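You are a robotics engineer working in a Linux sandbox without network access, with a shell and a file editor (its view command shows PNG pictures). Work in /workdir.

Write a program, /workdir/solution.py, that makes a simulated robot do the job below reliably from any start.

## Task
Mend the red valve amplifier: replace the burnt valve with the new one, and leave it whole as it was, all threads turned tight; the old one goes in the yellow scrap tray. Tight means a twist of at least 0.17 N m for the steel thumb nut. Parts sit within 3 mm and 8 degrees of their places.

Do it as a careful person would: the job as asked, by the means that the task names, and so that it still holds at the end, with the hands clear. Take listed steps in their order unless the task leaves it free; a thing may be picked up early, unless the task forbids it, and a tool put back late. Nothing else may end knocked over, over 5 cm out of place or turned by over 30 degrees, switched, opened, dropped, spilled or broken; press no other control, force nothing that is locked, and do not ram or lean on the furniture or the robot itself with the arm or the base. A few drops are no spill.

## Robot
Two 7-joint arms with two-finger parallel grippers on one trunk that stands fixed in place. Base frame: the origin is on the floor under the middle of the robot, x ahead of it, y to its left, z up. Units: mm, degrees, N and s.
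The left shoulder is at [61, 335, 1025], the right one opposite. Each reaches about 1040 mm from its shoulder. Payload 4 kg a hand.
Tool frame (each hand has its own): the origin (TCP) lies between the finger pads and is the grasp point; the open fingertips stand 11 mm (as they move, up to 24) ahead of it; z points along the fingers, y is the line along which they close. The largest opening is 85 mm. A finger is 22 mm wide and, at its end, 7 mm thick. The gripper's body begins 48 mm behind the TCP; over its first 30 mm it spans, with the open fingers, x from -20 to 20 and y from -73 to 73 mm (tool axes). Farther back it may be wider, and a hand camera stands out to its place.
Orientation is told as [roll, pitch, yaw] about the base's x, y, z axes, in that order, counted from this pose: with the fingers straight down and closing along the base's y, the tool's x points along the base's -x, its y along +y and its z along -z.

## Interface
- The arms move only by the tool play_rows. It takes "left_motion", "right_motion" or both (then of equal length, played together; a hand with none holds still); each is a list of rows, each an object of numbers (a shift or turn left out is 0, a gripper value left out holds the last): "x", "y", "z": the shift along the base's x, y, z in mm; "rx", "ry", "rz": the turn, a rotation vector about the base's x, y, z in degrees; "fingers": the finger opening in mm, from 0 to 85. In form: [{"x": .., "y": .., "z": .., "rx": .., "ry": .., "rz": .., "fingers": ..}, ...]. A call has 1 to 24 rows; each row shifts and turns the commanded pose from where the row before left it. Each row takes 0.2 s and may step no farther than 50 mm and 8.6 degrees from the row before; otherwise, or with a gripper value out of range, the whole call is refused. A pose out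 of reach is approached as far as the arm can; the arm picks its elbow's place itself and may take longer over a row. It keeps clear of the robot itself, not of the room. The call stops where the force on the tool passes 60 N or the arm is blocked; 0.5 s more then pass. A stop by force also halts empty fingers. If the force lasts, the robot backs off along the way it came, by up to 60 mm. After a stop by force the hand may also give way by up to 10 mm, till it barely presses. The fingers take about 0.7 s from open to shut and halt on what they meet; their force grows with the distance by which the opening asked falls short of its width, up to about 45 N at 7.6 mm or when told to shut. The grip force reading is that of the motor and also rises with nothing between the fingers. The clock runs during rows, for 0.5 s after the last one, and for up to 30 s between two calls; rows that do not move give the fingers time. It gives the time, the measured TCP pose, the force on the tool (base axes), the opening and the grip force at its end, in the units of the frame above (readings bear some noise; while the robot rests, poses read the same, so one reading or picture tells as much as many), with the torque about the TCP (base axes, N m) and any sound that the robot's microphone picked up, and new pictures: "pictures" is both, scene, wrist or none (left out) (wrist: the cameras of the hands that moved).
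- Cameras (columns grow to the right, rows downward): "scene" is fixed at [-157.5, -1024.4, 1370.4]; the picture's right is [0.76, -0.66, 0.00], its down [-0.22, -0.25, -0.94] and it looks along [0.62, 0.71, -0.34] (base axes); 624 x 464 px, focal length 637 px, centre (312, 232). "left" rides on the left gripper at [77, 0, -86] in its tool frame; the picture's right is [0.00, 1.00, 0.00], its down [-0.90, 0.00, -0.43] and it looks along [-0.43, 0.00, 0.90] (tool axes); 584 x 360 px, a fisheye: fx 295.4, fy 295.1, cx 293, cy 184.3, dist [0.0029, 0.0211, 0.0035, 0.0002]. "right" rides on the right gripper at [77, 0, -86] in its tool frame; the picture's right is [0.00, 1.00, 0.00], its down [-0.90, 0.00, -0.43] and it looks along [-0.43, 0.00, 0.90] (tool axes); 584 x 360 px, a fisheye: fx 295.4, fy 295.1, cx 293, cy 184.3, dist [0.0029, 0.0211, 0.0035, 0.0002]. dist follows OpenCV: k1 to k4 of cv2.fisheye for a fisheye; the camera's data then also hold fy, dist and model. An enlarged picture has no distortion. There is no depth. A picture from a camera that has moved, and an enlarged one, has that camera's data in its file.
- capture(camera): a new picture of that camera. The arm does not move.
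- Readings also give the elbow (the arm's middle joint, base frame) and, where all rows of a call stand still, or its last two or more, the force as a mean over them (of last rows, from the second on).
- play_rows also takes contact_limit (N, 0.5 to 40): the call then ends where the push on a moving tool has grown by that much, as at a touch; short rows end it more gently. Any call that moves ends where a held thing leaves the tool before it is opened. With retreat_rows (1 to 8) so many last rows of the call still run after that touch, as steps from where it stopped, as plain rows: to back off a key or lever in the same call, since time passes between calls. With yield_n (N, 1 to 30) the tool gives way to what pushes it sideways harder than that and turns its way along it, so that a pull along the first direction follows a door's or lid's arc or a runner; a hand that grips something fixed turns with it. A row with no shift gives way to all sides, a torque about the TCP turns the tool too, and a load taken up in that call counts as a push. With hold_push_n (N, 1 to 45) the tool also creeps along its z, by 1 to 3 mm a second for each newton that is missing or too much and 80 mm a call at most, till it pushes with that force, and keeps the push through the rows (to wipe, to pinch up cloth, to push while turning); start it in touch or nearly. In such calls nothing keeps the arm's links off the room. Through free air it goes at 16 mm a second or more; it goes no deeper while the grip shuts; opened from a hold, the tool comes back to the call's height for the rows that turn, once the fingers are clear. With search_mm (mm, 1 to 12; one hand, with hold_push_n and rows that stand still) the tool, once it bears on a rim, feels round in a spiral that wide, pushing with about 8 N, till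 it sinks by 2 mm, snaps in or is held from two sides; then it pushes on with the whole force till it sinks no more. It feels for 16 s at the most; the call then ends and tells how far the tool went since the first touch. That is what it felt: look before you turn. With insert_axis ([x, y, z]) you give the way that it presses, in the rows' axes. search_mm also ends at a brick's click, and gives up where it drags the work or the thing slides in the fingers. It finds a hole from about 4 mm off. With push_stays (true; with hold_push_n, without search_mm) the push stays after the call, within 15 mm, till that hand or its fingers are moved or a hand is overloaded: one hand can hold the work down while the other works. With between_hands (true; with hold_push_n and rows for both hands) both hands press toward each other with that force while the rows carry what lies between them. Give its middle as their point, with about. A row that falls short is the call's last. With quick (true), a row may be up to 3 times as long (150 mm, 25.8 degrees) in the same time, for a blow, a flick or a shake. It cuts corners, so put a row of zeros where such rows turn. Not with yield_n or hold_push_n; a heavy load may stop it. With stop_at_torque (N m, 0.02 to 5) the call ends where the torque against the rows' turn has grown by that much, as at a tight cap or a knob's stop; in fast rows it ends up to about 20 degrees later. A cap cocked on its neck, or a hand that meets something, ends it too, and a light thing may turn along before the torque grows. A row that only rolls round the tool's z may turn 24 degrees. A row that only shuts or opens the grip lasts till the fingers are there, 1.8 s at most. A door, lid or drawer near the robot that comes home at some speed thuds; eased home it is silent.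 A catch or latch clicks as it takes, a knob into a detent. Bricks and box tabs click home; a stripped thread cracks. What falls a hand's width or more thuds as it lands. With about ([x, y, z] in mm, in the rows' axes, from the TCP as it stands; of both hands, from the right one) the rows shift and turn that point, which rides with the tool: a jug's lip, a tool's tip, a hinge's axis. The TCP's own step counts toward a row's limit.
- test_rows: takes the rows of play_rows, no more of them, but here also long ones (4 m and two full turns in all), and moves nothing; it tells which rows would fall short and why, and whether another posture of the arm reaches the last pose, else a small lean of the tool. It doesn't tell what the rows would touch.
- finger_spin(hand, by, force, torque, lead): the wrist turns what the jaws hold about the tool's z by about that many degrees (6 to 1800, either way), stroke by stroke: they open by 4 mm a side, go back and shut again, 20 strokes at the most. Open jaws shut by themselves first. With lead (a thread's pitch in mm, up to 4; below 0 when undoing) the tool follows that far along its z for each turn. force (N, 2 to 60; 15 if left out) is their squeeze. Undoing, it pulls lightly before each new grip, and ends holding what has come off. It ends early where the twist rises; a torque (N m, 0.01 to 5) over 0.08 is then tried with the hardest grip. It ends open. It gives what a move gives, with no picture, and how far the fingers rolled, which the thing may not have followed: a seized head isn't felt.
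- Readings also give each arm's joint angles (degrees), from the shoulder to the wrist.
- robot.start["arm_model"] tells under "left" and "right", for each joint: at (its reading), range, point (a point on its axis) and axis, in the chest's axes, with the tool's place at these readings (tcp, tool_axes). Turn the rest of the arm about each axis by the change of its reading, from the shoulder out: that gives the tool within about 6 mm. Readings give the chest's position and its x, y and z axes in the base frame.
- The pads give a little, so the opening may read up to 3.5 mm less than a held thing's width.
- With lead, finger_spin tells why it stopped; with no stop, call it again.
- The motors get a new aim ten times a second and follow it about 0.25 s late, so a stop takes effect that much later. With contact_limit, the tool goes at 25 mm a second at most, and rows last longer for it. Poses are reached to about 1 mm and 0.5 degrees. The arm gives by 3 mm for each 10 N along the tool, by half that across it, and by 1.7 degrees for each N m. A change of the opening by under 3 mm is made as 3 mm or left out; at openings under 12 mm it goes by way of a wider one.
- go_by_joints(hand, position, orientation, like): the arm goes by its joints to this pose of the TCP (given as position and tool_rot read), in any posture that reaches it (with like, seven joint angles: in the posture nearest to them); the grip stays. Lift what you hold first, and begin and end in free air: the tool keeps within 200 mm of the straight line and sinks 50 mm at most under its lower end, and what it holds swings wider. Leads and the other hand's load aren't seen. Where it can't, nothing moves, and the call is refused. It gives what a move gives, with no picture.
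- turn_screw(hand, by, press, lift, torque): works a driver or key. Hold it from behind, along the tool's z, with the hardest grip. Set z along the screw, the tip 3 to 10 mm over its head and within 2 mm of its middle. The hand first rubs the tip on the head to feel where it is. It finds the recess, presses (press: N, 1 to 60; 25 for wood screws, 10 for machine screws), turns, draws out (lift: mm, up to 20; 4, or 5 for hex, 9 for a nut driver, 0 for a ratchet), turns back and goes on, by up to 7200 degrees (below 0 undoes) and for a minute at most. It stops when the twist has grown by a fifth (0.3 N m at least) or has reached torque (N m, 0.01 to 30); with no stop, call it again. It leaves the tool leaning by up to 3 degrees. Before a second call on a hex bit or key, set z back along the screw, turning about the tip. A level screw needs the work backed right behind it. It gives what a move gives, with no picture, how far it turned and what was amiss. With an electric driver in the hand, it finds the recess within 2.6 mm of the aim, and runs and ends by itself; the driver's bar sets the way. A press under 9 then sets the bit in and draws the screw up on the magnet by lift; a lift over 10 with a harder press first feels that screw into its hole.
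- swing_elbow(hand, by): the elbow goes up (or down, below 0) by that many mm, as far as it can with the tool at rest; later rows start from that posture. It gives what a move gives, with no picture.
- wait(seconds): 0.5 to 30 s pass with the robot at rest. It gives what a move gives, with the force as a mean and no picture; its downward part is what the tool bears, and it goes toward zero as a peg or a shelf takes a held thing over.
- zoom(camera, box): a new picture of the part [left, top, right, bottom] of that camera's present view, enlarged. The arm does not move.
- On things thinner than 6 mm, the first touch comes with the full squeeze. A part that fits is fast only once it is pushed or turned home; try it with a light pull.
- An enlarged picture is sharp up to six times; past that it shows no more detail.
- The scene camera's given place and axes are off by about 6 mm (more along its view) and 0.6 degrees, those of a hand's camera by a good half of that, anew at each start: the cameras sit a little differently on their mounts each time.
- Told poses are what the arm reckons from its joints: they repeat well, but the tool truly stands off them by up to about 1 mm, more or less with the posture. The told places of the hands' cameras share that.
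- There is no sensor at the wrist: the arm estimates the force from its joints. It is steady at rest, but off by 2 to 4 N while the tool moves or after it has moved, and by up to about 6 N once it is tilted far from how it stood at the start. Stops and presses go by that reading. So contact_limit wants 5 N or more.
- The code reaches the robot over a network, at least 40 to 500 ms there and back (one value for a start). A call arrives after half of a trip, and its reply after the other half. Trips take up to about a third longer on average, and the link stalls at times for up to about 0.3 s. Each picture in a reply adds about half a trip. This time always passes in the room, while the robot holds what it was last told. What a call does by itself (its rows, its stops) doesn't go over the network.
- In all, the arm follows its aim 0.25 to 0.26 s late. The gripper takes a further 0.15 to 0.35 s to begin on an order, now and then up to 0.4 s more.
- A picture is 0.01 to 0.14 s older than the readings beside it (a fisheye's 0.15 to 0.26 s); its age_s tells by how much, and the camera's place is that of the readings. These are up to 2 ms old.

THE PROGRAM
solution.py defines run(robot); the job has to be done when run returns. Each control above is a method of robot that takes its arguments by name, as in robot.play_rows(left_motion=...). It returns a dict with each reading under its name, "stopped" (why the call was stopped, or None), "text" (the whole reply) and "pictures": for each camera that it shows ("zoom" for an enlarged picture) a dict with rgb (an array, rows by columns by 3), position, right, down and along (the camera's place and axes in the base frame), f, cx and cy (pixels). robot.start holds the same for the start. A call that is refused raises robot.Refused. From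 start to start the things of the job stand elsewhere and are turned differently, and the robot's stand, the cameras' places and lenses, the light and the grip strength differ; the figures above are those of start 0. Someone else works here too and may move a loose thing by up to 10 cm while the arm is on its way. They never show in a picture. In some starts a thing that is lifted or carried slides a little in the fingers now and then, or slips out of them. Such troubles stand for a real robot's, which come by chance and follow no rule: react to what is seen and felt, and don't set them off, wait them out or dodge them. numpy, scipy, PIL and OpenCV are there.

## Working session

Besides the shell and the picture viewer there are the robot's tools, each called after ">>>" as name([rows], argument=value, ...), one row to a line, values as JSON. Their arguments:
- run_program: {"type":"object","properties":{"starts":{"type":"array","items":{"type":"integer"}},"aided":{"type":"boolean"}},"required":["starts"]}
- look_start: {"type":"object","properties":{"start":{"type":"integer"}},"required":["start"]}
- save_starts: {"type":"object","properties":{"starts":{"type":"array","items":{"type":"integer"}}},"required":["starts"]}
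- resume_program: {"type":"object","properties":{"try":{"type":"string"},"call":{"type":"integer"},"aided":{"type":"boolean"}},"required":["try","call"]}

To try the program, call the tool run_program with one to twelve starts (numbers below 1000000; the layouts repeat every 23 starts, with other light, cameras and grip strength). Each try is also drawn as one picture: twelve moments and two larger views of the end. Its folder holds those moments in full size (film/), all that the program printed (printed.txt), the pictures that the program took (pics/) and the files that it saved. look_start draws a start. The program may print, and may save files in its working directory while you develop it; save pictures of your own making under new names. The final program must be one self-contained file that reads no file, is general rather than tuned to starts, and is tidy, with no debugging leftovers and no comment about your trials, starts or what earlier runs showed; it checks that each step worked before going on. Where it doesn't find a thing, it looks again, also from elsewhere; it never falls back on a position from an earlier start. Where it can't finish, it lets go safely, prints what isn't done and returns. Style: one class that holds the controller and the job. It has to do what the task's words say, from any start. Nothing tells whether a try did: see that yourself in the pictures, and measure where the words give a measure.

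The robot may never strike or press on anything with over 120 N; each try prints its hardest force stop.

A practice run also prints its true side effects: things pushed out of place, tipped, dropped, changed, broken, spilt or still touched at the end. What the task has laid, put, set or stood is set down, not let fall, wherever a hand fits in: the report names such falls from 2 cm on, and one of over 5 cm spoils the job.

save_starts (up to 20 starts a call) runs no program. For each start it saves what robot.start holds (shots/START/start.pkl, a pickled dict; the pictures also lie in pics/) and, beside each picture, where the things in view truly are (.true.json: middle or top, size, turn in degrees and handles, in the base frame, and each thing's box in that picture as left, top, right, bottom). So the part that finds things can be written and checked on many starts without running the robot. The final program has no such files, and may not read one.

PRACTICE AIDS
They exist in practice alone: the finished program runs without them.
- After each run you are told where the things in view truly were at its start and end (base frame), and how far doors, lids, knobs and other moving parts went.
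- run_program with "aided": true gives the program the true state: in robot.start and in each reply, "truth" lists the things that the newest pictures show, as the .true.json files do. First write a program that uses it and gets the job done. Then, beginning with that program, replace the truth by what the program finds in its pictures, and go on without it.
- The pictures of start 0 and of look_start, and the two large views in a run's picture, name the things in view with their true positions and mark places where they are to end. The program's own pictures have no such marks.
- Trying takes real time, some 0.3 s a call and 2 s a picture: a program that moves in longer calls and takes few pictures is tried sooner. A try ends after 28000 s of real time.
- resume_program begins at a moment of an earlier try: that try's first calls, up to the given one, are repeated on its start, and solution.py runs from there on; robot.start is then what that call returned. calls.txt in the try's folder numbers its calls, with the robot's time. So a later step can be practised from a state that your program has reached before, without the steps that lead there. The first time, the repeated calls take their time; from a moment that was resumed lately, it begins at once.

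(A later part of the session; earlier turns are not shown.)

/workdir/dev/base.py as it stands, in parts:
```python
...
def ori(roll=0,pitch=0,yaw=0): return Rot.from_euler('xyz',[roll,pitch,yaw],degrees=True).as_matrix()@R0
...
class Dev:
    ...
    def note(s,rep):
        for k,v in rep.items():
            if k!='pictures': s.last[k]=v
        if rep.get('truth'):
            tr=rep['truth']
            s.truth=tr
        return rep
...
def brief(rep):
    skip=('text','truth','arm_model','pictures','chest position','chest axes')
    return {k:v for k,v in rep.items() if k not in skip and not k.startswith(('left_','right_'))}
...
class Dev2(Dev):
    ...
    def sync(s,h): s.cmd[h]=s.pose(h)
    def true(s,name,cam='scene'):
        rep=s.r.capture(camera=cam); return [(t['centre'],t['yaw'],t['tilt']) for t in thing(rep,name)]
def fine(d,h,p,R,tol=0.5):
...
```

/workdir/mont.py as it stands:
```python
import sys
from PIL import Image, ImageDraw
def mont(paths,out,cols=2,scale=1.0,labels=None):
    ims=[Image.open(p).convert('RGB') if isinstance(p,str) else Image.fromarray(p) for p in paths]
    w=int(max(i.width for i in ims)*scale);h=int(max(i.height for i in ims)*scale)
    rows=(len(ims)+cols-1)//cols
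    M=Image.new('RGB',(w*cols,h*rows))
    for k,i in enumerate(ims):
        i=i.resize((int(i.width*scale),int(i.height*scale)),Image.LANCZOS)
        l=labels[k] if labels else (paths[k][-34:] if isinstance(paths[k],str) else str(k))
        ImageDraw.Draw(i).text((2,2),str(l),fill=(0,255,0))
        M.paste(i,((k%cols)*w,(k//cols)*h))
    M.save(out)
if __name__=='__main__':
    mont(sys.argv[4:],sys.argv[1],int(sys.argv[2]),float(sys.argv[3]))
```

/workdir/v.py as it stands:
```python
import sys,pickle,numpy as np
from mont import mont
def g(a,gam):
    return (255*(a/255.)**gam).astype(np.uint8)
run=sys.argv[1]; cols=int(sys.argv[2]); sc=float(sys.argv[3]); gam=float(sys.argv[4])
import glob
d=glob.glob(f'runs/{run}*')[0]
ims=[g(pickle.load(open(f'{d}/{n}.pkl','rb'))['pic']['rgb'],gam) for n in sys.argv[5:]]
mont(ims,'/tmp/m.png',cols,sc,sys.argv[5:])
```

>>> resume_program(try="007_start0", call=175, aided=true)

```text
start 0: the program ran to its end; ended at 396 s after 91 calls; force stops 0; side effects: amp nut1 is still touched; picture: runs/012_start0/film.png
truly, at the start (base frame, mm): red valve amplifier middle [650.0, -24.0, 799.0], turned -92.0 degrees; black valve guard middle [620.0, -23.0, 840.0], turned -92.0 degrees; small valve middle [622.0, 37.0, 828.0], turned -92.0 degrees; small valve middle [621.0, -3.0, 828.0], turned -92.0 degrees; new valve middle [769.0, -408.0, 766.0], turned -32.0 degrees; steel thumb nut middle [625.0, 103.0, 807.0], turned -92.0 degrees; steel thumb nut middle [616.0, -149.0, 807.0], turned -92.0 degrees; burnt valve middle [619.0, -69.0, 837.0], turned -92.0 degrees; yellow scrap tray top [930.0, 194.0, 754.0], turned -111.0 degrees; blue cloth middle [718.0, 260.0, 771.0], its own corners [[605.0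, 240.0, 751.0], [709.0, 260.0, 751.0], [843.0, 333.0, 752.0], [680.0, 218.0, 754.0]], 18% lying open
truly, at the end (base frame, mm): red valve amplifier middle [650.0, -24.0, 799.0], turned -92.0 degrees; black valve guard middle [620.0, -23.0, 840.0], turned -92.0 degrees; small valve middle [622.0, 37.0, 828.0], turned -92.0 degrees; small valve middle [621.0, -3.0, 828.0], turned -92.0 degrees; new valve middle [769.0, -408.0, 766.0], turned -32.0 degrees; steel thumb nut middle [625.0, 103.0, 807.0], turned -92.0 degrees; steel thumb nut middle [616.0, -149.0, 812.0], turned -53.0 degrees; burnt valve middle [619.0, -69.0, 837.0], turned -92.0 degrees; yellow scrap tray top [930.0, 194.0, 754.0], turned -111.0 degrees; wooden valve holder middle [699.0, -344.0, 762.0], turned -97.0 degrees; blue cloth middle [718.0, 260.0, 771.0], its own corners [[605.0, 240.0, 751.0], [709.0, 260.0, 751.0], [843.0, 333.0, 752.0], [680.0, 218.0, 754.0]], 18% lying open
.1, -92.3] F [-0.8, 0.6, 6.9] T [-0.05, 0.21, 0.0] w 24.8 45.0 j7 32.3
([618.0, -149.0, 818.0], -50.0, 0)
== 0 3.3 0 [615.4, -145.9, 844.8] [0.0, 0.0, -91.8] ([615.0, -145.0, 824.0], -50.0, 0)
play stopped in row 5 (right hand): the force on the tool changed {} e[0. 0. 0.] right t 354.2 [616.0, -145.6, 838.8] [0.0, 0.0, -91.8] F [-0.3, 2.6, 1.1] T [-0.53, 0.0, -0.06] w 24.8 44.8 j7 32.5
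([616.0, -145.0, 818.0], -50.0, 0)
play None {} e[0. 0. 0.] right t 356.1 [615.7, -145.5, 838.8] [0.1, -0.1, -91.8] F [-0.5, 1.9, 6.9] T [-0.53, 0.19, -0.11] w 24.8 44.7 j7 32.4
([616.0, -145.0, 818.0], -50.0, 0)
== 0 0 3 [617.0, -149.2, 845.0] [-3.1, -0.3, -91.9] ([616.0, -149.0, 824.0], -50.0, 3)
play stopped in row 8 (right hand): the force on the tool changed {} e[0. 0. 0.] right t 364.9 [617.4, -149.2, 832.9] [-2.9, -0.3, -91.9] F [-0.9, 0.2, 0.1] T [0.06, -0.33, 0.04] w 25.2 45.2 j7 35.6
([616.0, -149.0, 812.0], -50.0, 0)
play None {} e[0. 0. 0.] right t 366.7 [617.4, -149.1, 832.9] [-2.9, -0.4, -91.9] F [-2.8, -1.2, 8.0] T [-0.04, -0.22, 0.03] w 25.2 44.8 j7 35.6
([616.0, -149.0, 812.0], -50.0, 0)
== 0 0 6 [618.2, -149.7, 845.0] [-6.0, 0.2, -91.8] ([616.0, -149.0, 824.0], -50.0, 3)
play stopped in row 9 (right hand): the force on the tool changed {} e[0. 0. 0.] right t 379.6 [618.2, -149.4, 833.2] [-5.4, 0.2, -91.8] F [1.3, 1.9, -0.6] T [-0.38, 0.15, -0.04] w 25.5 45.0 j7 38.6
([616.0, -149.0, 812.0], -50.0, 0)
play None {} e[0. 0. 0.] right t 381.5 [618.3, -149.4, 833.2] [-5.7, 0.1, -92.1] F [-0.7, 0.3, 8.4] T [-0.17, -0.04, -0.06] w 25.5 44.9 j7 38.7
([616.0, -149.0, 812.0], -51.0, 0)
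play stopped in row 5 (right hand): the force on the tool changed {} e[0. 0. 0.] right t 391.2 [617.9, -148.6, 840.1] [-0.2, -0.1, -91.7] F [-0.3, 0.3, 0.8] T [-0.08, -0.15, -0.12] w 25.2 44.9 j7 34.5
play stopped in row 4 (right hand): it sank and bears again, or i {'the right tool went since the first touch': [-1.7, -1.0, -6.5]} e[0. 0. 0.] right t 395.5 [616.4, -149.5, 833.6] [-0.3, 0.2, -91.7] F [0.7, 1.7, 0.9] T [-0.17, 0.0, -0.09] w 24.8 44.2 j7 34.5
79.6, 34.5]
right_elbow: [438.2, -403.0, 1194.0]
right joints allow a turn about the tool's z of: [280.0, -140.0]
the right tool went since the first touch: [-1.7, -1.0, -6.5]
chest position: [0.1, 0.1, 1024.7]
chest axes: [[1.0, 0.0, 0.0], [0.0, 1.0, 0.0], [0.0, 0.0, 1.0]]
stopped in row 4 (right hand): it sank and bears again, or is held from two sides; the commanded pose is now the measured one ([616.0, -149.0, 812.0], -53.0, 0)
```

```bash
cd /workdir && sed 's/play //; s/: the force on the tool change//; s/ T \[.*//; s/{} e\[[^]]*\]//' runs/012*/printed.txt | cut -c1-250 | head -24
```

```text
== 0 0 0 [615.5, -148.7, 845.2] [-0.1, 0.0, -92.3] ([615.0, -149.0, 824.0], -50.0, 0)
stopped in row 8 (right hand)d  right t 309.4 [616.2, -148.8, 832.5] [-0.1, -0.1, -92.3] F [0.6, 0.2, 1.6]
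([616.0, -149.0, 812.0], -50.0, 0)
None  right t 311.3 [616.2, -148.8, 832.5] [0.0, -0.1, -91.9] F [0.2, -2.9, 7.6]
([616.0, -149.0, 812.0], -49.0, 0)
== 1 0 0 [617.3, -148.6, 844.7] [-0.1, 0.0, -92.3] ([617.0, -148.0, 824.0], -50.0, 0)
stopped in row 6 (right hand)d  right t 323.4 [616.8, -148.9, 837.7] [-0.1, 0.0, -92.3] F [0.2, 1.2, 3.9]
([617.0, -149.0, 817.0], -50.0, 0)
None  right t 325.3 [616.3, -149.0, 832.6] [-0.2, -0.1, -92.3] F [1.0, 0.1, -0.7]
([616.0, -149.0, 812.0], -50.0, 0)
== 0 1.7 0 [616.2, -147.5, 845.1] [0.0, 0.0, -91.8] ([616.0, -147.0, 824.0], -50.0, 0)
stopped in row 6 (right hand)d  right t 337.5 [616.5, -147.3, 838.7] [0.0, 0.0, -91.8] F [0.3, 1.3, 0.8]
([616.0, -147.0, 818.0], -50.0, 0)
None  right t 339.4 [616.7, -147.2, 838.7] [0.1, -0.1, -91.8] F [-1.5, 0.3, 8.0]
([616.0, -147.0, 818.0], -50.0, 0)
== 2.5 0 0 [618.4, -148.7, 844.7] [0.0, 0.0, -92.3] ([618.0, -148.0, 824.0], -50.0, 0)
stopped in row 7 (right hand)d  right t 345.9 [618.4, -149.0, 838.8] [0.0, 0.0, -92.3] F [0.5, 1.5, 0.8]
([618.0, -149.0, 818.0], -50.0, 0)
None  right t 347.8 [618.6, -149.0, 838.8] [0.0, -0.1, -92.3] F [-0.8, 0.6, 6.9]
([618.0, -149.0, 818.0], -50.0, 0)
== 0 3.3 0 [615.4, -145.9, 844.8] [0.0, 0.0, -91.8] ([615.0, -145.0, 824.0], -50.0, 0)
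stopped in row 5 (right hand)d  right t 354.2 [616.0, -145.6, 838.8] [0.0, 0.0, -91.8] F [-0.3, 2.6, 1.1]
([616.0, -145.0, 818.0], -50.0, 0)
None  right t 356.1 [615.7, -145.5, 838.8] [0.1, -0.1, -91.8] F [-0.5, 1.9, 6.9]
```

```bash
cd /workdir && cat > dev/e11.py <<'E'
def run(robot):
    d=Dev2(robot)
    d.quiet=True
    for k,tq in enumerate([.22,.22,.22,.22,.22,.3,.3,.4,.4,.6,.6,1.5]):
        fine(d,'right',np.array([616,-149,828]),ori(0,0,-92+31))
        t0=d.last['time_s']
        rep=d.note(robot.finger_spin(hand='right',by=60,lead=0.8,torque=tq)); d.sync('right')
        print(tq,round(d.last['time_s']-t0,1),d.last['right_position'],d.last['right_tool_rot'],d.last['right_width'],{k:v for k,v in brief(rep).items() if 'joints' not in k},d.true('nut')[1])
E
cat dev/base.py dev/e11.py > solution.py; sed -n '284,297p' runs/008_start0/calls.txt | tr '\n' ';'
```

```text
284 512.9 s play_rows;285 516.0 s play_rows;286 517.3 s play_rows;287 519.6 s play_rows;288 522.7 s play_rows;289 524.0 s play_rows;290 526.4 s play_rows;291 529.6 s play_rows;292 529.9 s capture;293 531.7 s play_rows;294 534.2 s play_rows;295 537.2 s play_rows;296 537.5 s capture;297 539.0 s play_rows;
```

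>>> resume_program(try="008_start0", call=294, aided=true)

```text
start 0: the program ran to its end; ended at 731 s after 74 calls; force stops 0; side effects: none; picture: runs/013_start0/film.png
truly, at the start (base frame, mm): red valve amplifier middle [650.0, -24.0, 799.0], turned -92.0 degrees; black valve guard middle [620.0, -23.0, 840.0], turned -92.0 degrees; small valve middle [622.0, 37.0, 828.0], turned -92.0 degrees; small valve middle [621.0, -3.0, 828.0], turned -92.0 degrees; new valve middle [769.0, -408.0, 766.0], turned -32.0 degrees; steel thumb nut middle [625.0, 103.0, 807.0], turned -92.0 degrees; steel thumb nut middle [616.0, -149.0, 807.0], turned -92.0 degrees; burnt valve middle [619.0, -69.0, 837.0], turned -92.0 degrees; yellow scrap tray top [930.0, 194.0, 754.0], turned -111.0 degrees; blue cloth middle [718.0, 260.0, 771.0], its own corners [[605.0, 240.0, 751.0], [709.0, 260.0, 751.0], [843.0, 333.0, 752.0], [680.0, 218.0, 754.0]], 18% lying open
truly, at the end (base frame, mm): red valve amplifier middle [650.0, -24.0, 799.0], turned -92.0 degrees; black valve guard middle [620.0, -23.0, 840.0], turned -92.0 degrees; small valve middle [622.0, 37.0, 828.0], turned -92.0 degrees; small valve middle [621.0, -3.0, 828.0], turned -92.0 degrees; new valve middle [769.0, -408.0, 766.0], turned -32.0 degrees; steel thumb nut middle [625.0, 103.0, 807.0], turned -92.0 degrees; steel thumb nut middle [616.0, -149.0, 807.0], turned -142.0 degrees; burnt valve middle [619.0, -69.0, 837.0], turned -92.0 degrees; yellow scrap tray top [930.0, 194.0, 754.0], turned -111.0 degrees; wooden valve holder middle [699.0, -344.0, 762.0], turned -97.0 degrees; blue cloth middle [718.0, 260.0, 771.0], its own corners [[605.0, 240.0, 751.0], [709.0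, 260.0, 751.0], [843.0, 333.0, 752.0], [680.0, 218.0, 754.0]], 18% lying open
0.22 6.5 [617.3, -148.5, 828.2] [0.2, -0.1, -120.9] 36.0 {'stopped': None, 'time_s': 548.2, 'fingers rolled': 60.0, 'strokes': 1} ([616.0, -149.0, 807.0], -43.0, 0)
0.22 6.8 [617.3, -148.9, 827.7] [0.0, 0.1, -121.3] 35.2 {'stopped': None, 'time_s': 558.7, 'fingers rolled': 60.0, 'strokes': 1} ([616.0, -149.0, 807.0], -98.0, 0)
0.22 13.6 [616.9, -149.0, 828.2] [-0.1, 0.1, -84.0] 37.2 {'stopped': 'the twist at the wrist rose to the torque asked for', 'time_s': 577.8, 'fingers rolled': 17.0, 'strokes': 2} ([616.0, -149.0, 807.0], -106.0, 0)
0.22 12.1 [616.5, -149.0, 828.0] [-0.1, 0.1, -61.9] 37.5 {'stopped': 'the twist at the wrist rose to the torque asked for', 'time_s': 592.5, 'fingers rolled': 1.0, 'strokes': 2} ([616.0, -149.0, 807.0], -108.0, 0)
0.22 12.3 [616.6, -149.1, 827.9] [0.0, 0.1, -64.9] 37.2 {'stopped': 'the twist at the wrist rose to the torque asked for', 'time_s': 607.1, 'fingers rolled': 2.0, 'strokes': 2} ([616.0, -149.0, 807.0], -120.0, 0)
0.3 12.7 [616.3, -148.5, 828.5] [0.0, -0.4, -64.9] 36.0 {'stopped': 'the twist at the wrist rose to the torque asked for', 'time_s': 627.6, 'fingers rolled': 1.0, 'strokes': 2} ([616.0, -149.0, 807.0], -133.0, 0)
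0.3 12.1 [616.4, -148.6, 828.1] [0.0, 0.1, -67.0] 35.2 {'stopped': 'the twist at the wrist rose to the torque asked for', 'time_s': 647.5, 'fingers rolled': 2.0, 'strokes': 2} ([616.0, -149.0, 807.0], -135.0, 0)
0.4 12.2 [616.3, -148.5, 827.8] [0.1, 0.2, -71.2] 36.0 {'stopped': 'the twist at the wrist rose to the torque asked for', 'time_s': 661.9, 'fingers rolled': 2.0, 'strokes': 2} ([616.0, -149.0, 807.0], -138.0, 0)
0.4 12.3 [616.5, -149.2, 827.9] [0.1, 0.2, -73.0] 36.0 {'stopped': 'the twist at the wrist rose to the torque asked for', 'time_s': 676.6, 'fingers rolled': 10.0, 'strokes': 2} ([616.0, -149.0, 807.0], -139.0, 0)
0.6 15.7 [616.8, -149.1, 828.0] [-0.1, 0.1, -123.3] 36.5 {'stopped': None, 'time_s': 694.7, 'fingers rolled': 60.0, 'strokes': 2} ([616.0, -149.0, 807.0], -140.0, 0)
0.6 15.4 [616.8, -149.3, 827.8] [0.3, -0.3, -124.5] 36.5 {'stopped': None, 'time_s': 717.4, 'fingers rolled': 60.0, 'strokes': 2} ([616.0, -149.0, 807.0], -141.0, 0)
1.5 7.7 [616.9, -149.3, 827.5] [-0.2, 0.0, -120.8] 37.2 {'stopped': None, 'time_s': 730.6, 'fingers rolled': 60.0, 'strokes': 1} ([616.0, -149.0, 807.0], -142.0, 0)
```

```bash
cd /workdir && cat runs/013*/printed.txt | cut -c1-300 | head -6
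```

```text
0.22 6.5 [617.3, -148.5, 828.2] [0.2, -0.1, -120.9] 36.0 {'stopped': None, 'time_s': 548.2, 'fingers rolled': 60.0, 'strokes': 1} ([616.0, -149.0, 807.0], -43.0, 0)
0.22 6.8 [617.3, -148.9, 827.7] [0.0, 0.1, -121.3] 35.2 {'stopped': None, 'time_s': 558.7, 'fingers rolled': 60.0, 'strokes': 1} ([616.0, -149.0, 807.0], -98.0, 0)
0.22 13.6 [616.9, -149.0, 828.2] [-0.1, 0.1, -84.0] 37.2 {'stopped': 'the twist at the wrist rose to the torque asked for', 'time_s': 577.8, 'fingers rolled': 17.0, 'strokes': 2} ([616.0, -149.0, 807.0], -106.0, 0)
0.22 12.1 [616.5, -149.0, 828.0] [-0.1, 0.1, -61.9] 37.5 {'stopped': 'the twist at the wrist rose to the torque asked for', 'time_s': 592.5, 'fingers rolled': 1.0, 'strokes': 2} ([616.0, -149.0, 807.0], -108.0, 0)
0.22 12.3 [616.6, -149.1, 827.9] [0.0, 0.1, -64.9] 37.2 {'stopped': 'the twist at the wrist rose to the torque asked for', 'time_s': 607.1, 'fingers rolled': 2.0, 'strokes': 2} ([616.0, -149.0, 807.0], -120.0, 0)
0.3 12.7 [616.3, -148.5, 828.5] [0.0, -0.4, -64.9] 36.0 {'stopped': 'the twist at the wrist rose to the torque asked for', 'time_s': 627.6, 'fingers rolled': 1.0, 'strokes': 2} ([616.0, -149.0, 807.0], -133.0, 0)
```

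>>> save_starts(starts=[23,24,25,26,27,28,29,30,31,32,33,34,35,36,37,38,39,40,41,42])

```text
shots/23: start.pkl, pics/000_scene.true.json, pics/000_right.true.json, pics/000_left.true.json
shots/24: start.pkl, pics/000_scene.true.json, pics/000_right.true.json, pics/000_left.true.json
shots/25: start.pkl, pics/000_scene.true.json, pics/000_right.true.json, pics/000_left.true.json
shots/26: start.pkl, pics/000_scene.true.json, pics/000_right.true.json, pics/000_left.true.json
shots/27: start.pkl, pics/000_scene.true.json, pics/000_right.true.json, pics/000_left.true.json
shots/28: start.pkl, pics/000_scene.true.json, pics/000_right.true.json, pics/000_left.true.json
shots/29: start.pkl, pics/000_scene.true.json, pics/000_right.true.json, pics/000_left.true.json
shots/30: start.pkl, pics/000_scene.true.json, pics/000_right.true.json, pics/000_left.true.json
shots/31: start.pkl, pics/000_scene.true.json, pics/000_right.true.json, pics/000_left.true.json
shots/32: start.pkl, pics/000_scene.true.json, pics/000_right.true.json, pics/000_left.true.json
shots/33: start.pkl, pics/000_scene.true.json, pics/000_right.true.json, pics/000_left.true.json
shots/34: start.pkl, pics/000_scene.true.json, pics/000_right.true.json, pics/000_left.true.json
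shots/35: start.pkl, pics/000_scene.true.json, pics/000_right.true.json, pics/000_left.true.json
shots/36: start.pkl, pics/000_scene.true.json, pics/000_right.true.json, pics/000_left.true.json
shots/37: start.pkl, pics/000_scene.true.json, pics/000_right.true.json, pics/000_left.true.json
shots/38: start.pkl, pics/000_scene.true.json, pics/000_right.true.json, pics/000_left.true.json
shots/39: start.pkl, pics/000_scene.true.json, pics/000_right.true.json, pics/000_left.true.json
shots/40: start.pkl, pics/000_scene.true.json, pics/000_right.true.json, pics/000_left.true.json
shots/41: start.pkl, pics/000_scene.true.json, pics/000_right.true.json, pics/000_left.true.json
shots/42: start.pkl, pics/000_scene.true.json, pics/000_right.true.json, pics/000_left.true.json
```

```bash
cd /workdir && python3 - <<'E'
import pickle,json,numpy as np
from mont import mont
ims=[];lab=[]
for s in range(23,43):
    st=pickle.load(open(f'shots/{s}/start.pkl','rb'))
    th={}
    for c in ['scene','left','right']:
        for t in json.load(open(f'shots/{s}/pics/000_{c}.true.json'))['things']: th[t['name']]=t
    print(s,np.round(st['left_joint angles']).astype(int),np.round(st['right_joint angles']).astype(int),th.get('new valve',{}).get('centre'),th.get('new valve',{}).get('yaw'))
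    ims.append(st['pictures']['right']['rgb']);lab.append(s)
mont(ims,'/tmp/m.png',5,.62,lab)
E
```

```text
23 [ 13  20 -24  71   8  91 144] [126 -31  74  92  30  97 129] [769.0, -408.0, 766.0] -32.0
24 [ -2  14 -32  86   7  83 150] [  6  18 -32  75   9  90 144] [675.0, -198.0, 766.0] -11.0
25 [  2  15 -29  87   8  80 148] [-16  18 -53  84  14  85 143] [730.0, -263.0, 766.0] -10.0
26 [-18  25 -48  79  18  84 151] [ 30   7  -5  76   1  97 144] [713.0, -328.0, 766.0] -173.0
27 [  5  14 -26  73   6  94 150] [  5  14 -25  74   6  93 151] [675.0, -319.0, 766.0] 62.0
28 [ -2  11 -28  75   5  96 155] [ -3  17 -39  78  11  89 145] [672.0, -320.0, 766.0] -154.0
29 [ -7  14 -38  80   8  89 150] [  2  17 -34  76   9  90 146] [697.0, -208.0, 766.0] -92.0
30 [ -2  14 -32  85   7  83 150] [-19  16 -54  80  12  90 146] [549.0, -308.0, 766.0] 8.0
31 [ 35   9  -2  76   0  95 142] [ -8  12 -38  74   8  96 152] [753.0, -305.0, 765.0] 87.0
32 [-24  10 -49  90   8  84 154] [ -5  14 -36  76   8  93 150] [573.0, -220.0, 766.0] 66.0
33 [ 46  28 -12  49   6 104 125] [ -18   15   29   78   -7   89 -134] [374.0, -622.0, 765.0] -25.0
34 [ -1  14 -31  86   7  82 150] [-10  18 -48  81  14  87 143] [645.0, -327.0, 765.0] -96.0
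35 [ -9  16 -43  81  11  87 146] [-41  16 -76  80  16  96 147] [611.0, -230.0, 766.0] 141.0
36 [  8  17 -26  75   8  90 146] [-34  18 -73  78  17  96 144] [671.0, -401.0, 766.0] -123.0
37 [ -2  12 -30  82   6  88 152] [ -3  14 -35  74   8  94 150] [682.0, -286.0, 803.0] -122.0
38 [ -7  12 -35  83   7  87 152] [-31  20 -70  88  19  85 141] [671.0, -272.0, 766.0] -99.0
39 [ 36  12  -5  73   1  95 140] [126 -31  72  87  30 102 129] [577.0, -404.0, 766.0] -162.0
40 [ 29  14 -16  71   4  95 136] [-49  31 -87  83  31  94 145] [671.0, -358.0, 766.0] -103.0
41 [ 41  34   1  37  -1 109 139] [  16   14   52   76  -11   95 -146] [302.0, -655.0, 766.0] 140.0
42 [-27  17 -64  83  16  89 144] [ 35   7   0  78   0  95 145] [688.0, -267.0, 766.0] -93.0
```

View /tmp/m.png

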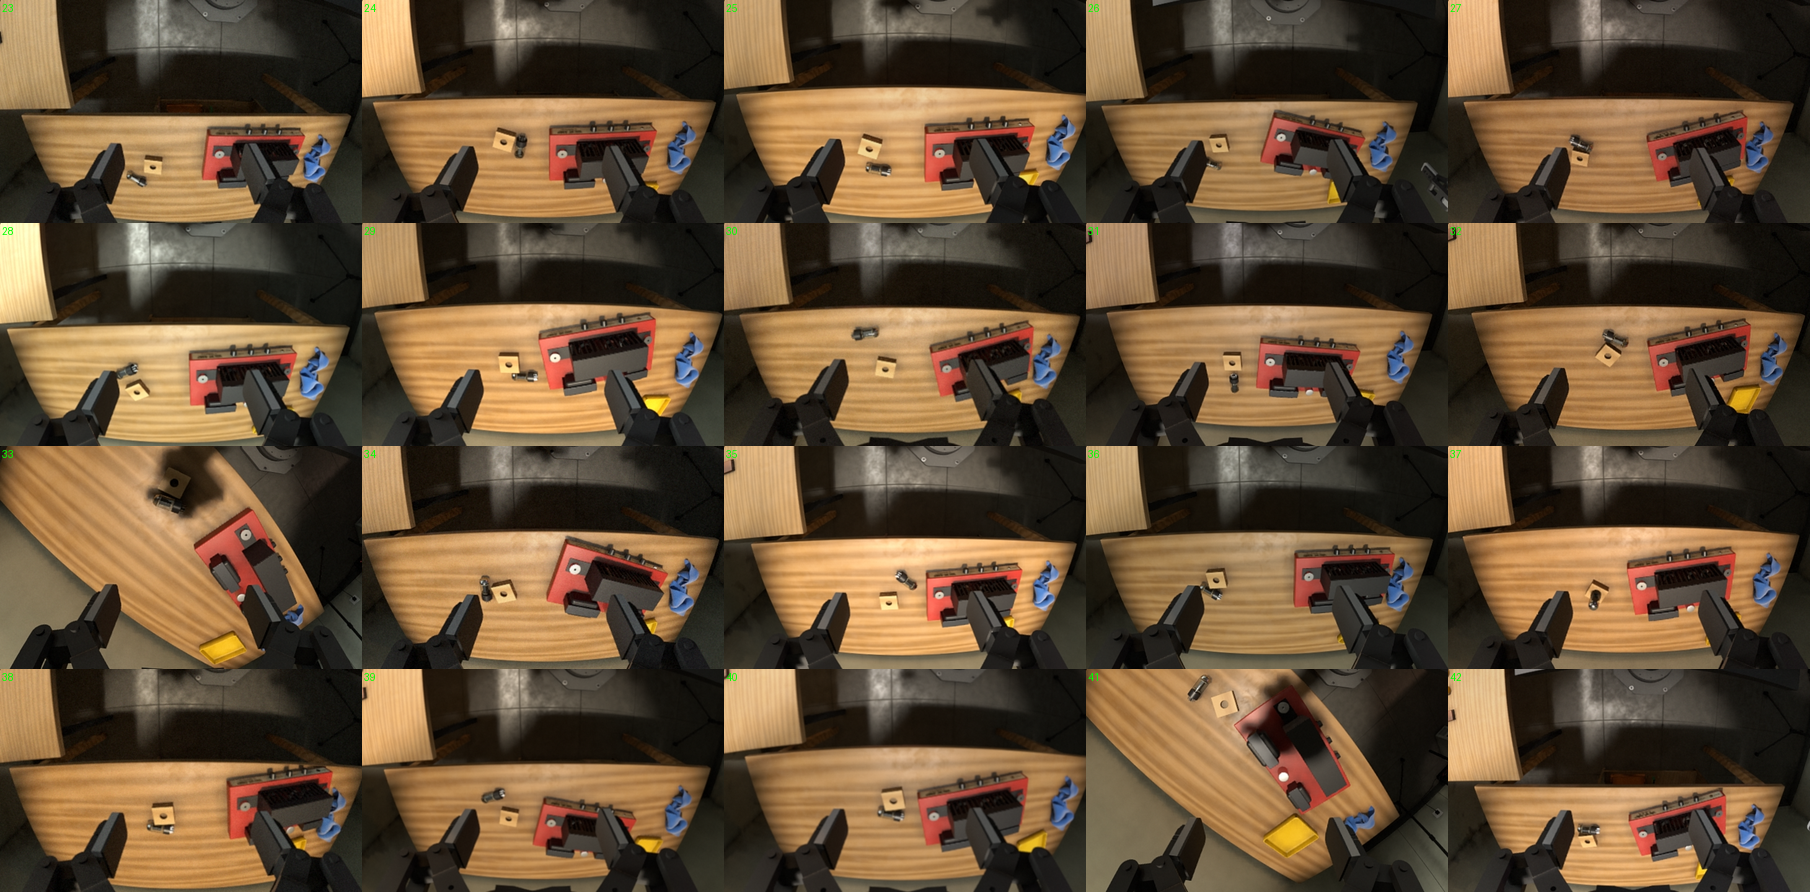

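```bash
cd /workdir && mkdir -p src && cat > src/p1_geometry.py <<'E'
# ---------------------------------------------------------------- geometry
# A pose is a 4 x 4 matrix; the helpers also take stacks of poses.

def frame(rotation=np.eye(3), position=(0, 0, 0)):
    rotation, position = np.asarray(rotation, float), np.asarray(position, float)
    pose = np.zeros(np.broadcast_shapes(rotation.shape[:-2], position.shape[:-1]) + (4, 4))
    pose[..., :3, :3], pose[..., :3, 3], pose[..., 3, 3] = rotation, position, 1
    return pose


def shift(x=0, y=0, z=0):
    return frame(position=np.stack(np.broadcast_arrays(x, y, z), -1))


def turn(axis, degrees):
    """A turn about 'x', 'y' or 'z'."""
    angle = np.radians(degrees)
    pose = frame(position=np.zeros(np.shape(angle) + (3,)))
    i, j = {'x': (1, 2), 'y': (2, 0), 'z': (0, 1)}[axis]
    pose[..., i, i] = pose[..., j, j] = np.cos(angle)
    pose[..., j, i], pose[..., i, j] = np.sin(angle), -np.sin(angle)
    return pose


def nudge(six):
    """A small motion: three shifts in mm and a rotation vector in degrees."""
    return frame(Rotation.from_rotvec(six[3:], degrees=True).as_matrix(), six[:3])


def place(pose, points):
    return np.asarray(points, float) @ np.swapaxes(pose[..., :3, :3], -1, -2) + (
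        pose[..., :3, 3] if pose.ndim == 2 else pose[..., None, :3, 3])


def where(pose):
    return pose[..., :3, 3]


def between(a, b):
    """The shift and the rotation vector, in base axes, that lead from a to b."""
    rotation = Rotation.from_matrix(b[:3, :3] @ a[:3, :3].T)
    return np.r_[where(b) - where(a), rotation.as_rotvec(degrees=True)]


def heading(vector):
    return np.degrees(np.arctan2(vector[..., 1], vector[..., 0]))


def tilt(pose):
    """How far the z axis of a pose is from upright."""
    return np.degrees(np.arccos(np.clip(pose[..., 2, 2], -1, 1)))


def wrapped(degrees):
    return (degrees + 180) % 360 - 180


def pointing(azimuth, lean, roll):
    """The tool leaning out of straight down toward an azimuth; roll 180 has the camera on top."""
    return turn('z', azimuth) @ turn('y', -np.asarray(lean)) @ frame(DOWN) @ turn('z', roll)


def combinations(*ranges):
    return [values.ravel() for values in np.meshgrid(*ranges, indexing='ij')]


def sweep(a, b, step, extra_roll=0):
    """Poses from a to b: the tool's z swings the shortest way while the tool rolls about it."""
    swing = Rotation.align_vectors([b[:3, 2]], [a[:3, 2]])[0]
    rest = (swing.as_matrix() @ a[:3, :3]).T @ b[:3, :3]
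    roll = heading(rest[:, 0])
    roll -= 360 * extra_roll * (1 if roll > 0 else -1)
    angle = np.hypot(np.degrees(swing.magnitude()), roll)
    count = int(np.ceil(max(norm(where(b) - where(a)) / step, angle / ROW_TURN, 1)))
    part = np.arange(1, count + 1) / count
    rotation = Rotation.from_rotvec(np.outer(part, swing.as_rotvec())).as_matrix() @ a[:3, :3]
    return frame(rotation, where(a) + np.outer(part, where(b) - where(a))) @ turn('z', part * roll)


def as_rows(start, poses):
    steps = [between(a, b) for a, b in zip([start, *poses[:-1]], poses)]
    return [dict(zip(ROW_KEYS, map(float, step))) for step in steps]


def posture(hand, shoulder, poses, swivel):
    """Joint angles for tool poses, with the elbow swung outward from the top by swivel degrees.

    Also gives the distance from the shoulder to the wrist, and the elbow's place."""
    side = 1 if hand == 'left' else -1
    span = where(poses) - WRIST * poses[..., :3, 2] - shoulder
    stretch = norm(span, axis=-1, keepdims=True)
    along = span / stretch
    outward = np.cross([0, 0, 1], along)
    outward /= norm(outward, axis=-1, keepdims=True)
    upward = np.cross(along, outward)
    ahead = np.clip((UPPER_ARM ** 2 - FOREARM ** 2 + stretch ** 2) / (2 * stretch), -UPPER_ARM, UPPER_ARM - 1)
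    swivel = np.radians(swivel)
    upper = ahead * along + np.sqrt(UPPER_ARM ** 2 - ahead ** 2) * (
        np.cos(swivel) * upward + side * np.sin(swivel) * outward)
    link, angles = frame(), []
    for direction in upper, span - upper, poses[..., :3, 2]:
        local = np.einsum('...ji,...j->...i', link[..., :3, :3], direction)
        bend = np.degrees(np.arctan2(norm(local[..., :2], axis=-1), local[..., 2]))
        link = link @ turn('z', heading(local)) @ turn('y', bend)
        angles += [heading(local), bend]
    angles.append(heading(np.einsum('...ji,...j->...i', link[..., :3, :3], poses[..., :3, 0])))
    return np.stack(angles, -1), stretch[..., 0], shoulder + upper
E
cat > /tmp/t.py <<'E'
import numpy as np,pickle
from numpy.linalg import norm,inv
from scipy.spatial.transform import Rotation
DOWN=np.diag([-1.,1,-1]);WRIST=309.5;UPPER_ARM=421;FOREARM=314.5
exec(open('/workdir/src/p1_geometry.py').read())
for s in (0,1,10,18,23,26):
  st=pickle.load(open(f'/workdir/shots/{s}/start.pkl','rb'))
  for h in('left','right'):
    T=frame(Rotation.from_euler('xyz',st[h+'_tool_rot'],degrees=True).as_matrix()@DOWN,st[h+'_position'])
    sh=np.array(st['arm_model'][h]['point'][1])+st['chest position']
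    best=min(np.arange(-90,90,1.),key=lambda w:norm(posture(h,sh,T,w)[2]-st[h+'_elbow']))
    q,d,e=posture(h,sh,T,best)
    print(s,h,best,np.round(q),st[h+'_joint angles'],round(norm(e-st[h+'_elbow'])))
E
python3 /tmp/t.py
```

```text
0 left 13.0 [ -9.  20. -31.  78.  10.  85. -39.] [9.2, 20.5, -29.7, 77.6, 10.1, 84.5, 141.7] 1
0 right 26.0 [-32.  19.  73.  86. -18.  89.  40.] [-30.0, 19.2, -68.9, 84.9, 17.9, 88.0, 141.4] 2
1 left 30.0 [ 31.  25. -64.  82.  22.  87. -32.] [-30.0, 25.9, -62.1, 80.7, 22.8, 86.8, 149.2] 1
1 right 19.0 [-17.  17.  55.  88. -14.  82.  38.] [-16.3, 18.0, -52.5, 87.2, 14.3, 82.0, 143.1] 1
10 left 4.0 [-38.  30.  -6.  47.   3. 103. -42.] [37.6, 30.5, -4.3, 47.0, 2.2, 102.6, 139.2] 1
10 right -21.0 [ 18.  18. -54.  78.  15.  91. -34.] [19.6, 17.9, 56.5, 78.7, -14.8, 91.0, -144.7] 1
18 left 8.0 [-46.  28. -13.  52.   6. 101. -57.] [45.9, 28.1, -12.0, 51.8, 5.6, 100.5, 124.5] 1
18 right -4.0 [-18.   8. -20.  95.   3.  77. -39.] [-18.2, 8.1, 21.0, 95.1, -2.9, 77.3, -140.4] 1
23 left 11.0 [-13.  19. -25.  72.   8.  91. -37.] [13.3, 19.6, -24.4, 71.1, 8.0, 91.0, 143.7] 1
23 right 50.0 [-53.  30. 107.  91. -29.  97.  52.] [125.5, -31.0, 73.7, 92.1, 30.0, 96.6, 129.4] 1
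26 left 23.0 [ 19.  24. -49.  80.  18.  84. -30.] [-18.1, 24.6, -47.9, 79.0, 18.2, 84.2, 150.9] 1
26 right 1.0 [31.  7.  5. 77. -1. 97. 37.] [30.5, 6.9, -5.2, 76.4, 0.6, 96.7, 144.4] 1
```

```bash
cd /workdir && python3 - <<'E'
s=open('src/p1_geometry.py').read()
s=s.replace("""poses[..., :3, 0])))
    return np.stack(angles, -1), stretch""","""poses[..., :3, 0])) + 180)
    return wrapped(np.stack(angles, -1) * JOINT_SIGNS[hand]), stretch""")
open('src/p1_geometry.py','w').write(s)
E
cat > src/p0_head.py <<'E'
import cv2
import numpy as np
from numpy.linalg import inv, norm
from scipy import ndimage
from scipy.spatial.transform import Rotation

# The robot (mm and degrees).
HANDS = ('right', 'left')
DOWN = np.diag([-1., 1., -1.])
ROW_KEYS = ('x', 'y', 'z', 'rx', 'ry', 'rz')
ROW_TURN = 7.5
UPPER_ARM, FOREARM, WRIST = 421, 314.5, 309.5
JOINT_SIGNS = {'left': (-1, 1, 1, 1, 1, 1, 1), 'right': (1, 1, -1, 1, -1, 1, -1)}

E
cat > dev/collect.py <<'E'
import pickle
class Job:
    def __init__(s,robot):
        s.robot=robot; s.state=dict(robot.start)
        s.shoulder={h:np.add(s.state['arm_model'][h]['point'][1],s.state['chest position']) for h in HANDS}
        s.aim={h:s.pose(h) for h in HANDS}
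        s.lens={}
        for h in HANDS:
            p=robot.start['pictures'][h]
            s.lens[h]=dict(p,mount=inv(s.pose(h))@frame(np.c_[p['right'],p['down'],p['along']],p['position']))
        s.views=[]
    def call(s,name,**a):
        r=getattr(s.robot,name)(**a); s.state.update(r); return r
    def pose(s,h):
        return frame(Rotation.from_euler('xyz',s.state[h+'_tool_rot'],degrees=True).as_matrix()@DOWN,s.state[h+'_position'])
    def ease(s,h,poses):
        m=[]
        for w in (15,45):
            q,d,e=posture(h,s.shoulder[h],poses,w)
            m+=[728-d,d-330,(165-abs(q[...,6])),(112-q[...,5])*3,(q[...,5]-18)*3,(135-abs(q[...,4]))]
        return np.min(m,0)
    def pull(s,h,poses):
        span=where(poses)-WRIST*poses[...,:3,2]-s.shoulder[h]
        flat=norm(span[...,:2],axis=-1)
        over=np.maximum(0,flat-np.sqrt(np.maximum(726**2-span[...,2]**2,1)))
        return frame(position=-span*[1,1,0]*(over/flat)[...,None])@poses
    def follow(s,h,poses):
        rows=as_rows(s.aim[h],poses)+[{}]*2
        for k in range(0,len(rows),24):
            r=s.call('play_rows',**{h+'_motion':rows[k:k+24]})
            if r['stopped']: print('STOP',r['stopped'])
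        s.aim[h]=poses[-1]
        e=between(s.pose(h),s.aim[h])
        if norm(e[:3])>3: print('ERR',e); s.aim[h]=s.pose(h)
    def travel(s,h,goal):
        for extra in (0,1):
            poses=s.pull(h,sweep(s.aim[h],goal,40,extra))
            r=s.robot.test_rows(**{h+'_motion':as_rows(s.aim[h],poses[::-2][::-1])})
            if 'short' not in r['text']: s.follow(h,poses); break
            print('  test',extra,r['text'][:200])
        else:
            s.jump(h,s.pull(h,shift(z=max(0,1010-goal[2,3]))@goal)); s.follow(h,s.pull(h,sweep(s.aim[h],goal,40)))
        T=s.pose(h)
        w=min(np.arange(-90,120,1.),key=lambda w:norm(posture(h,s.shoulder[h],T,w)[2]-s.state[h+'_elbow']))
        print(h,s.state['time_s'],'swivel',w,np.round(s.state[h+'_joint angles']).astype(int),np.round(posture(h,s.shoulder[h],T,30)[0]).astype(int),np.round(between(T,goal),1))
    def jump(s,h,goal):
        q=posture(h,s.shoulder[h],goal,25)[0]
        r=s.call('go_by_joints',hand=h,position=where(goal).tolist(),orientation=Rotation.from_matrix(goal[:3,:3]@DOWN).as_euler('xyz',degrees=True).tolist(),like=q.tolist())
        print('jump',r['stopped'],np.round(q),r[h+'_joint angles']); s.aim[h]=goal
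    def look(s,h,tag,target,back,leans,roll,zoom=None,base=True,az=0):
        target=np.array(target,float)
        for lean in leans:
            T=shift(*target)@pointing(heading(target-s.shoulder[h])+az,lean,roll)@shift(z=-back)
            if s.ease(h,T)>0: break
        else: print('no look',tag); return
        s.go(h,tag,T,target,zoom,base)
    def go(s,h,tag,T,target,zoom,base):
        s.travel(h,T)
        if base: s.keep(h,tag,s.call('capture',camera=h)['pictures'][h])
        if zoom:
            L=s.lens[h]; x,y,z=place(inv(s.pose(h)@L['mount']),target); r=np.hypot(x,y); th=np.arctan2(r,z)
            u,v=L['cx']+L['f']*th*x/r,L['cy']+L['f']*th*y/r; hf=L['f']*zoom/np.hypot(r,z)
            try: s.keep(h,tag+'z',s.call('zoom',camera=h,box=[float(a) for a in(u-hf,v-hf,u+hf,v+hf)])['pictures']['zoom'])
            except s.robot.Refused as e: print('refused',e)
    def keep(s,h,tag,p): s.views.append(dict(hand=h,tag=tag,pic=p,tool=s.pose(h),width=s.state[h+'_width'],truth=s.state['truth']))
def run(robot):
    j=Job(robot)
    T={}
    def upd():
        for t in j.state['truth']: T[t['name']]=t
    upd()
    for h in HANDS:
        if j.state[h+'_joint angles'][1]<0: j.jump(h,j.pose(h))
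    g=T['black valve guard']; A=shift(*g['centre'][:2],796)@turn('z',g['yaw'])
    j.travel('left',shift(350,350,1080)@pointing(0,0,180+90))
    h='right'
    j.look(h,'amp',place(A,[40,30,0]),260,(25,35,45),180)
    for h,x in (('right',126),('left',-126)):
        nut=place(A,[x,0,19])
        for roll in (90,180,270): j.look(h,f'cal{roll}',nut,170,(20,30,40),roll,110)
        H=A@shift(x,0,19+110)@pointing(0 if x>0 else 180,0,0)
        if j.ease(h,H)>0: j.go(h,'hover',H,nut,45,False)
        else: print('no hover',j.ease(h,H))
        j.look(h,'side',place(A,[x*2.4,30,-46]),300,(25,35,45),180)
        upd()
        if h=='right':
            j.look(h,'far',place(A,[x*4,30,-46]),300,(25,35,45),180); upd()
            v=T['new valve']['centre']
            j.look(h,'valve1',v,170,(30,40),180,90,False)
            j.look(h,'valve2',v,150,(0,10,20),90,90,False)
            j.travel(h,shift(350,-400,1080)@pointing(0,0,270))
    t=T['yellow scrap tray']['top']
    h=min(HANDS,key=lambda h:norm(t-j.shoulder[h]))
    j.look(h,'tray',t,220,(35,45,55),180,130)
    upd()
    pickle.dump(dict(views=j.views,truth=T,start=robot.start),open('data.pkl','wb'))
E
cat src/p0_head.py src/p1_geometry.py dev/collect.py > solution.py
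```

```text
(no output)
```

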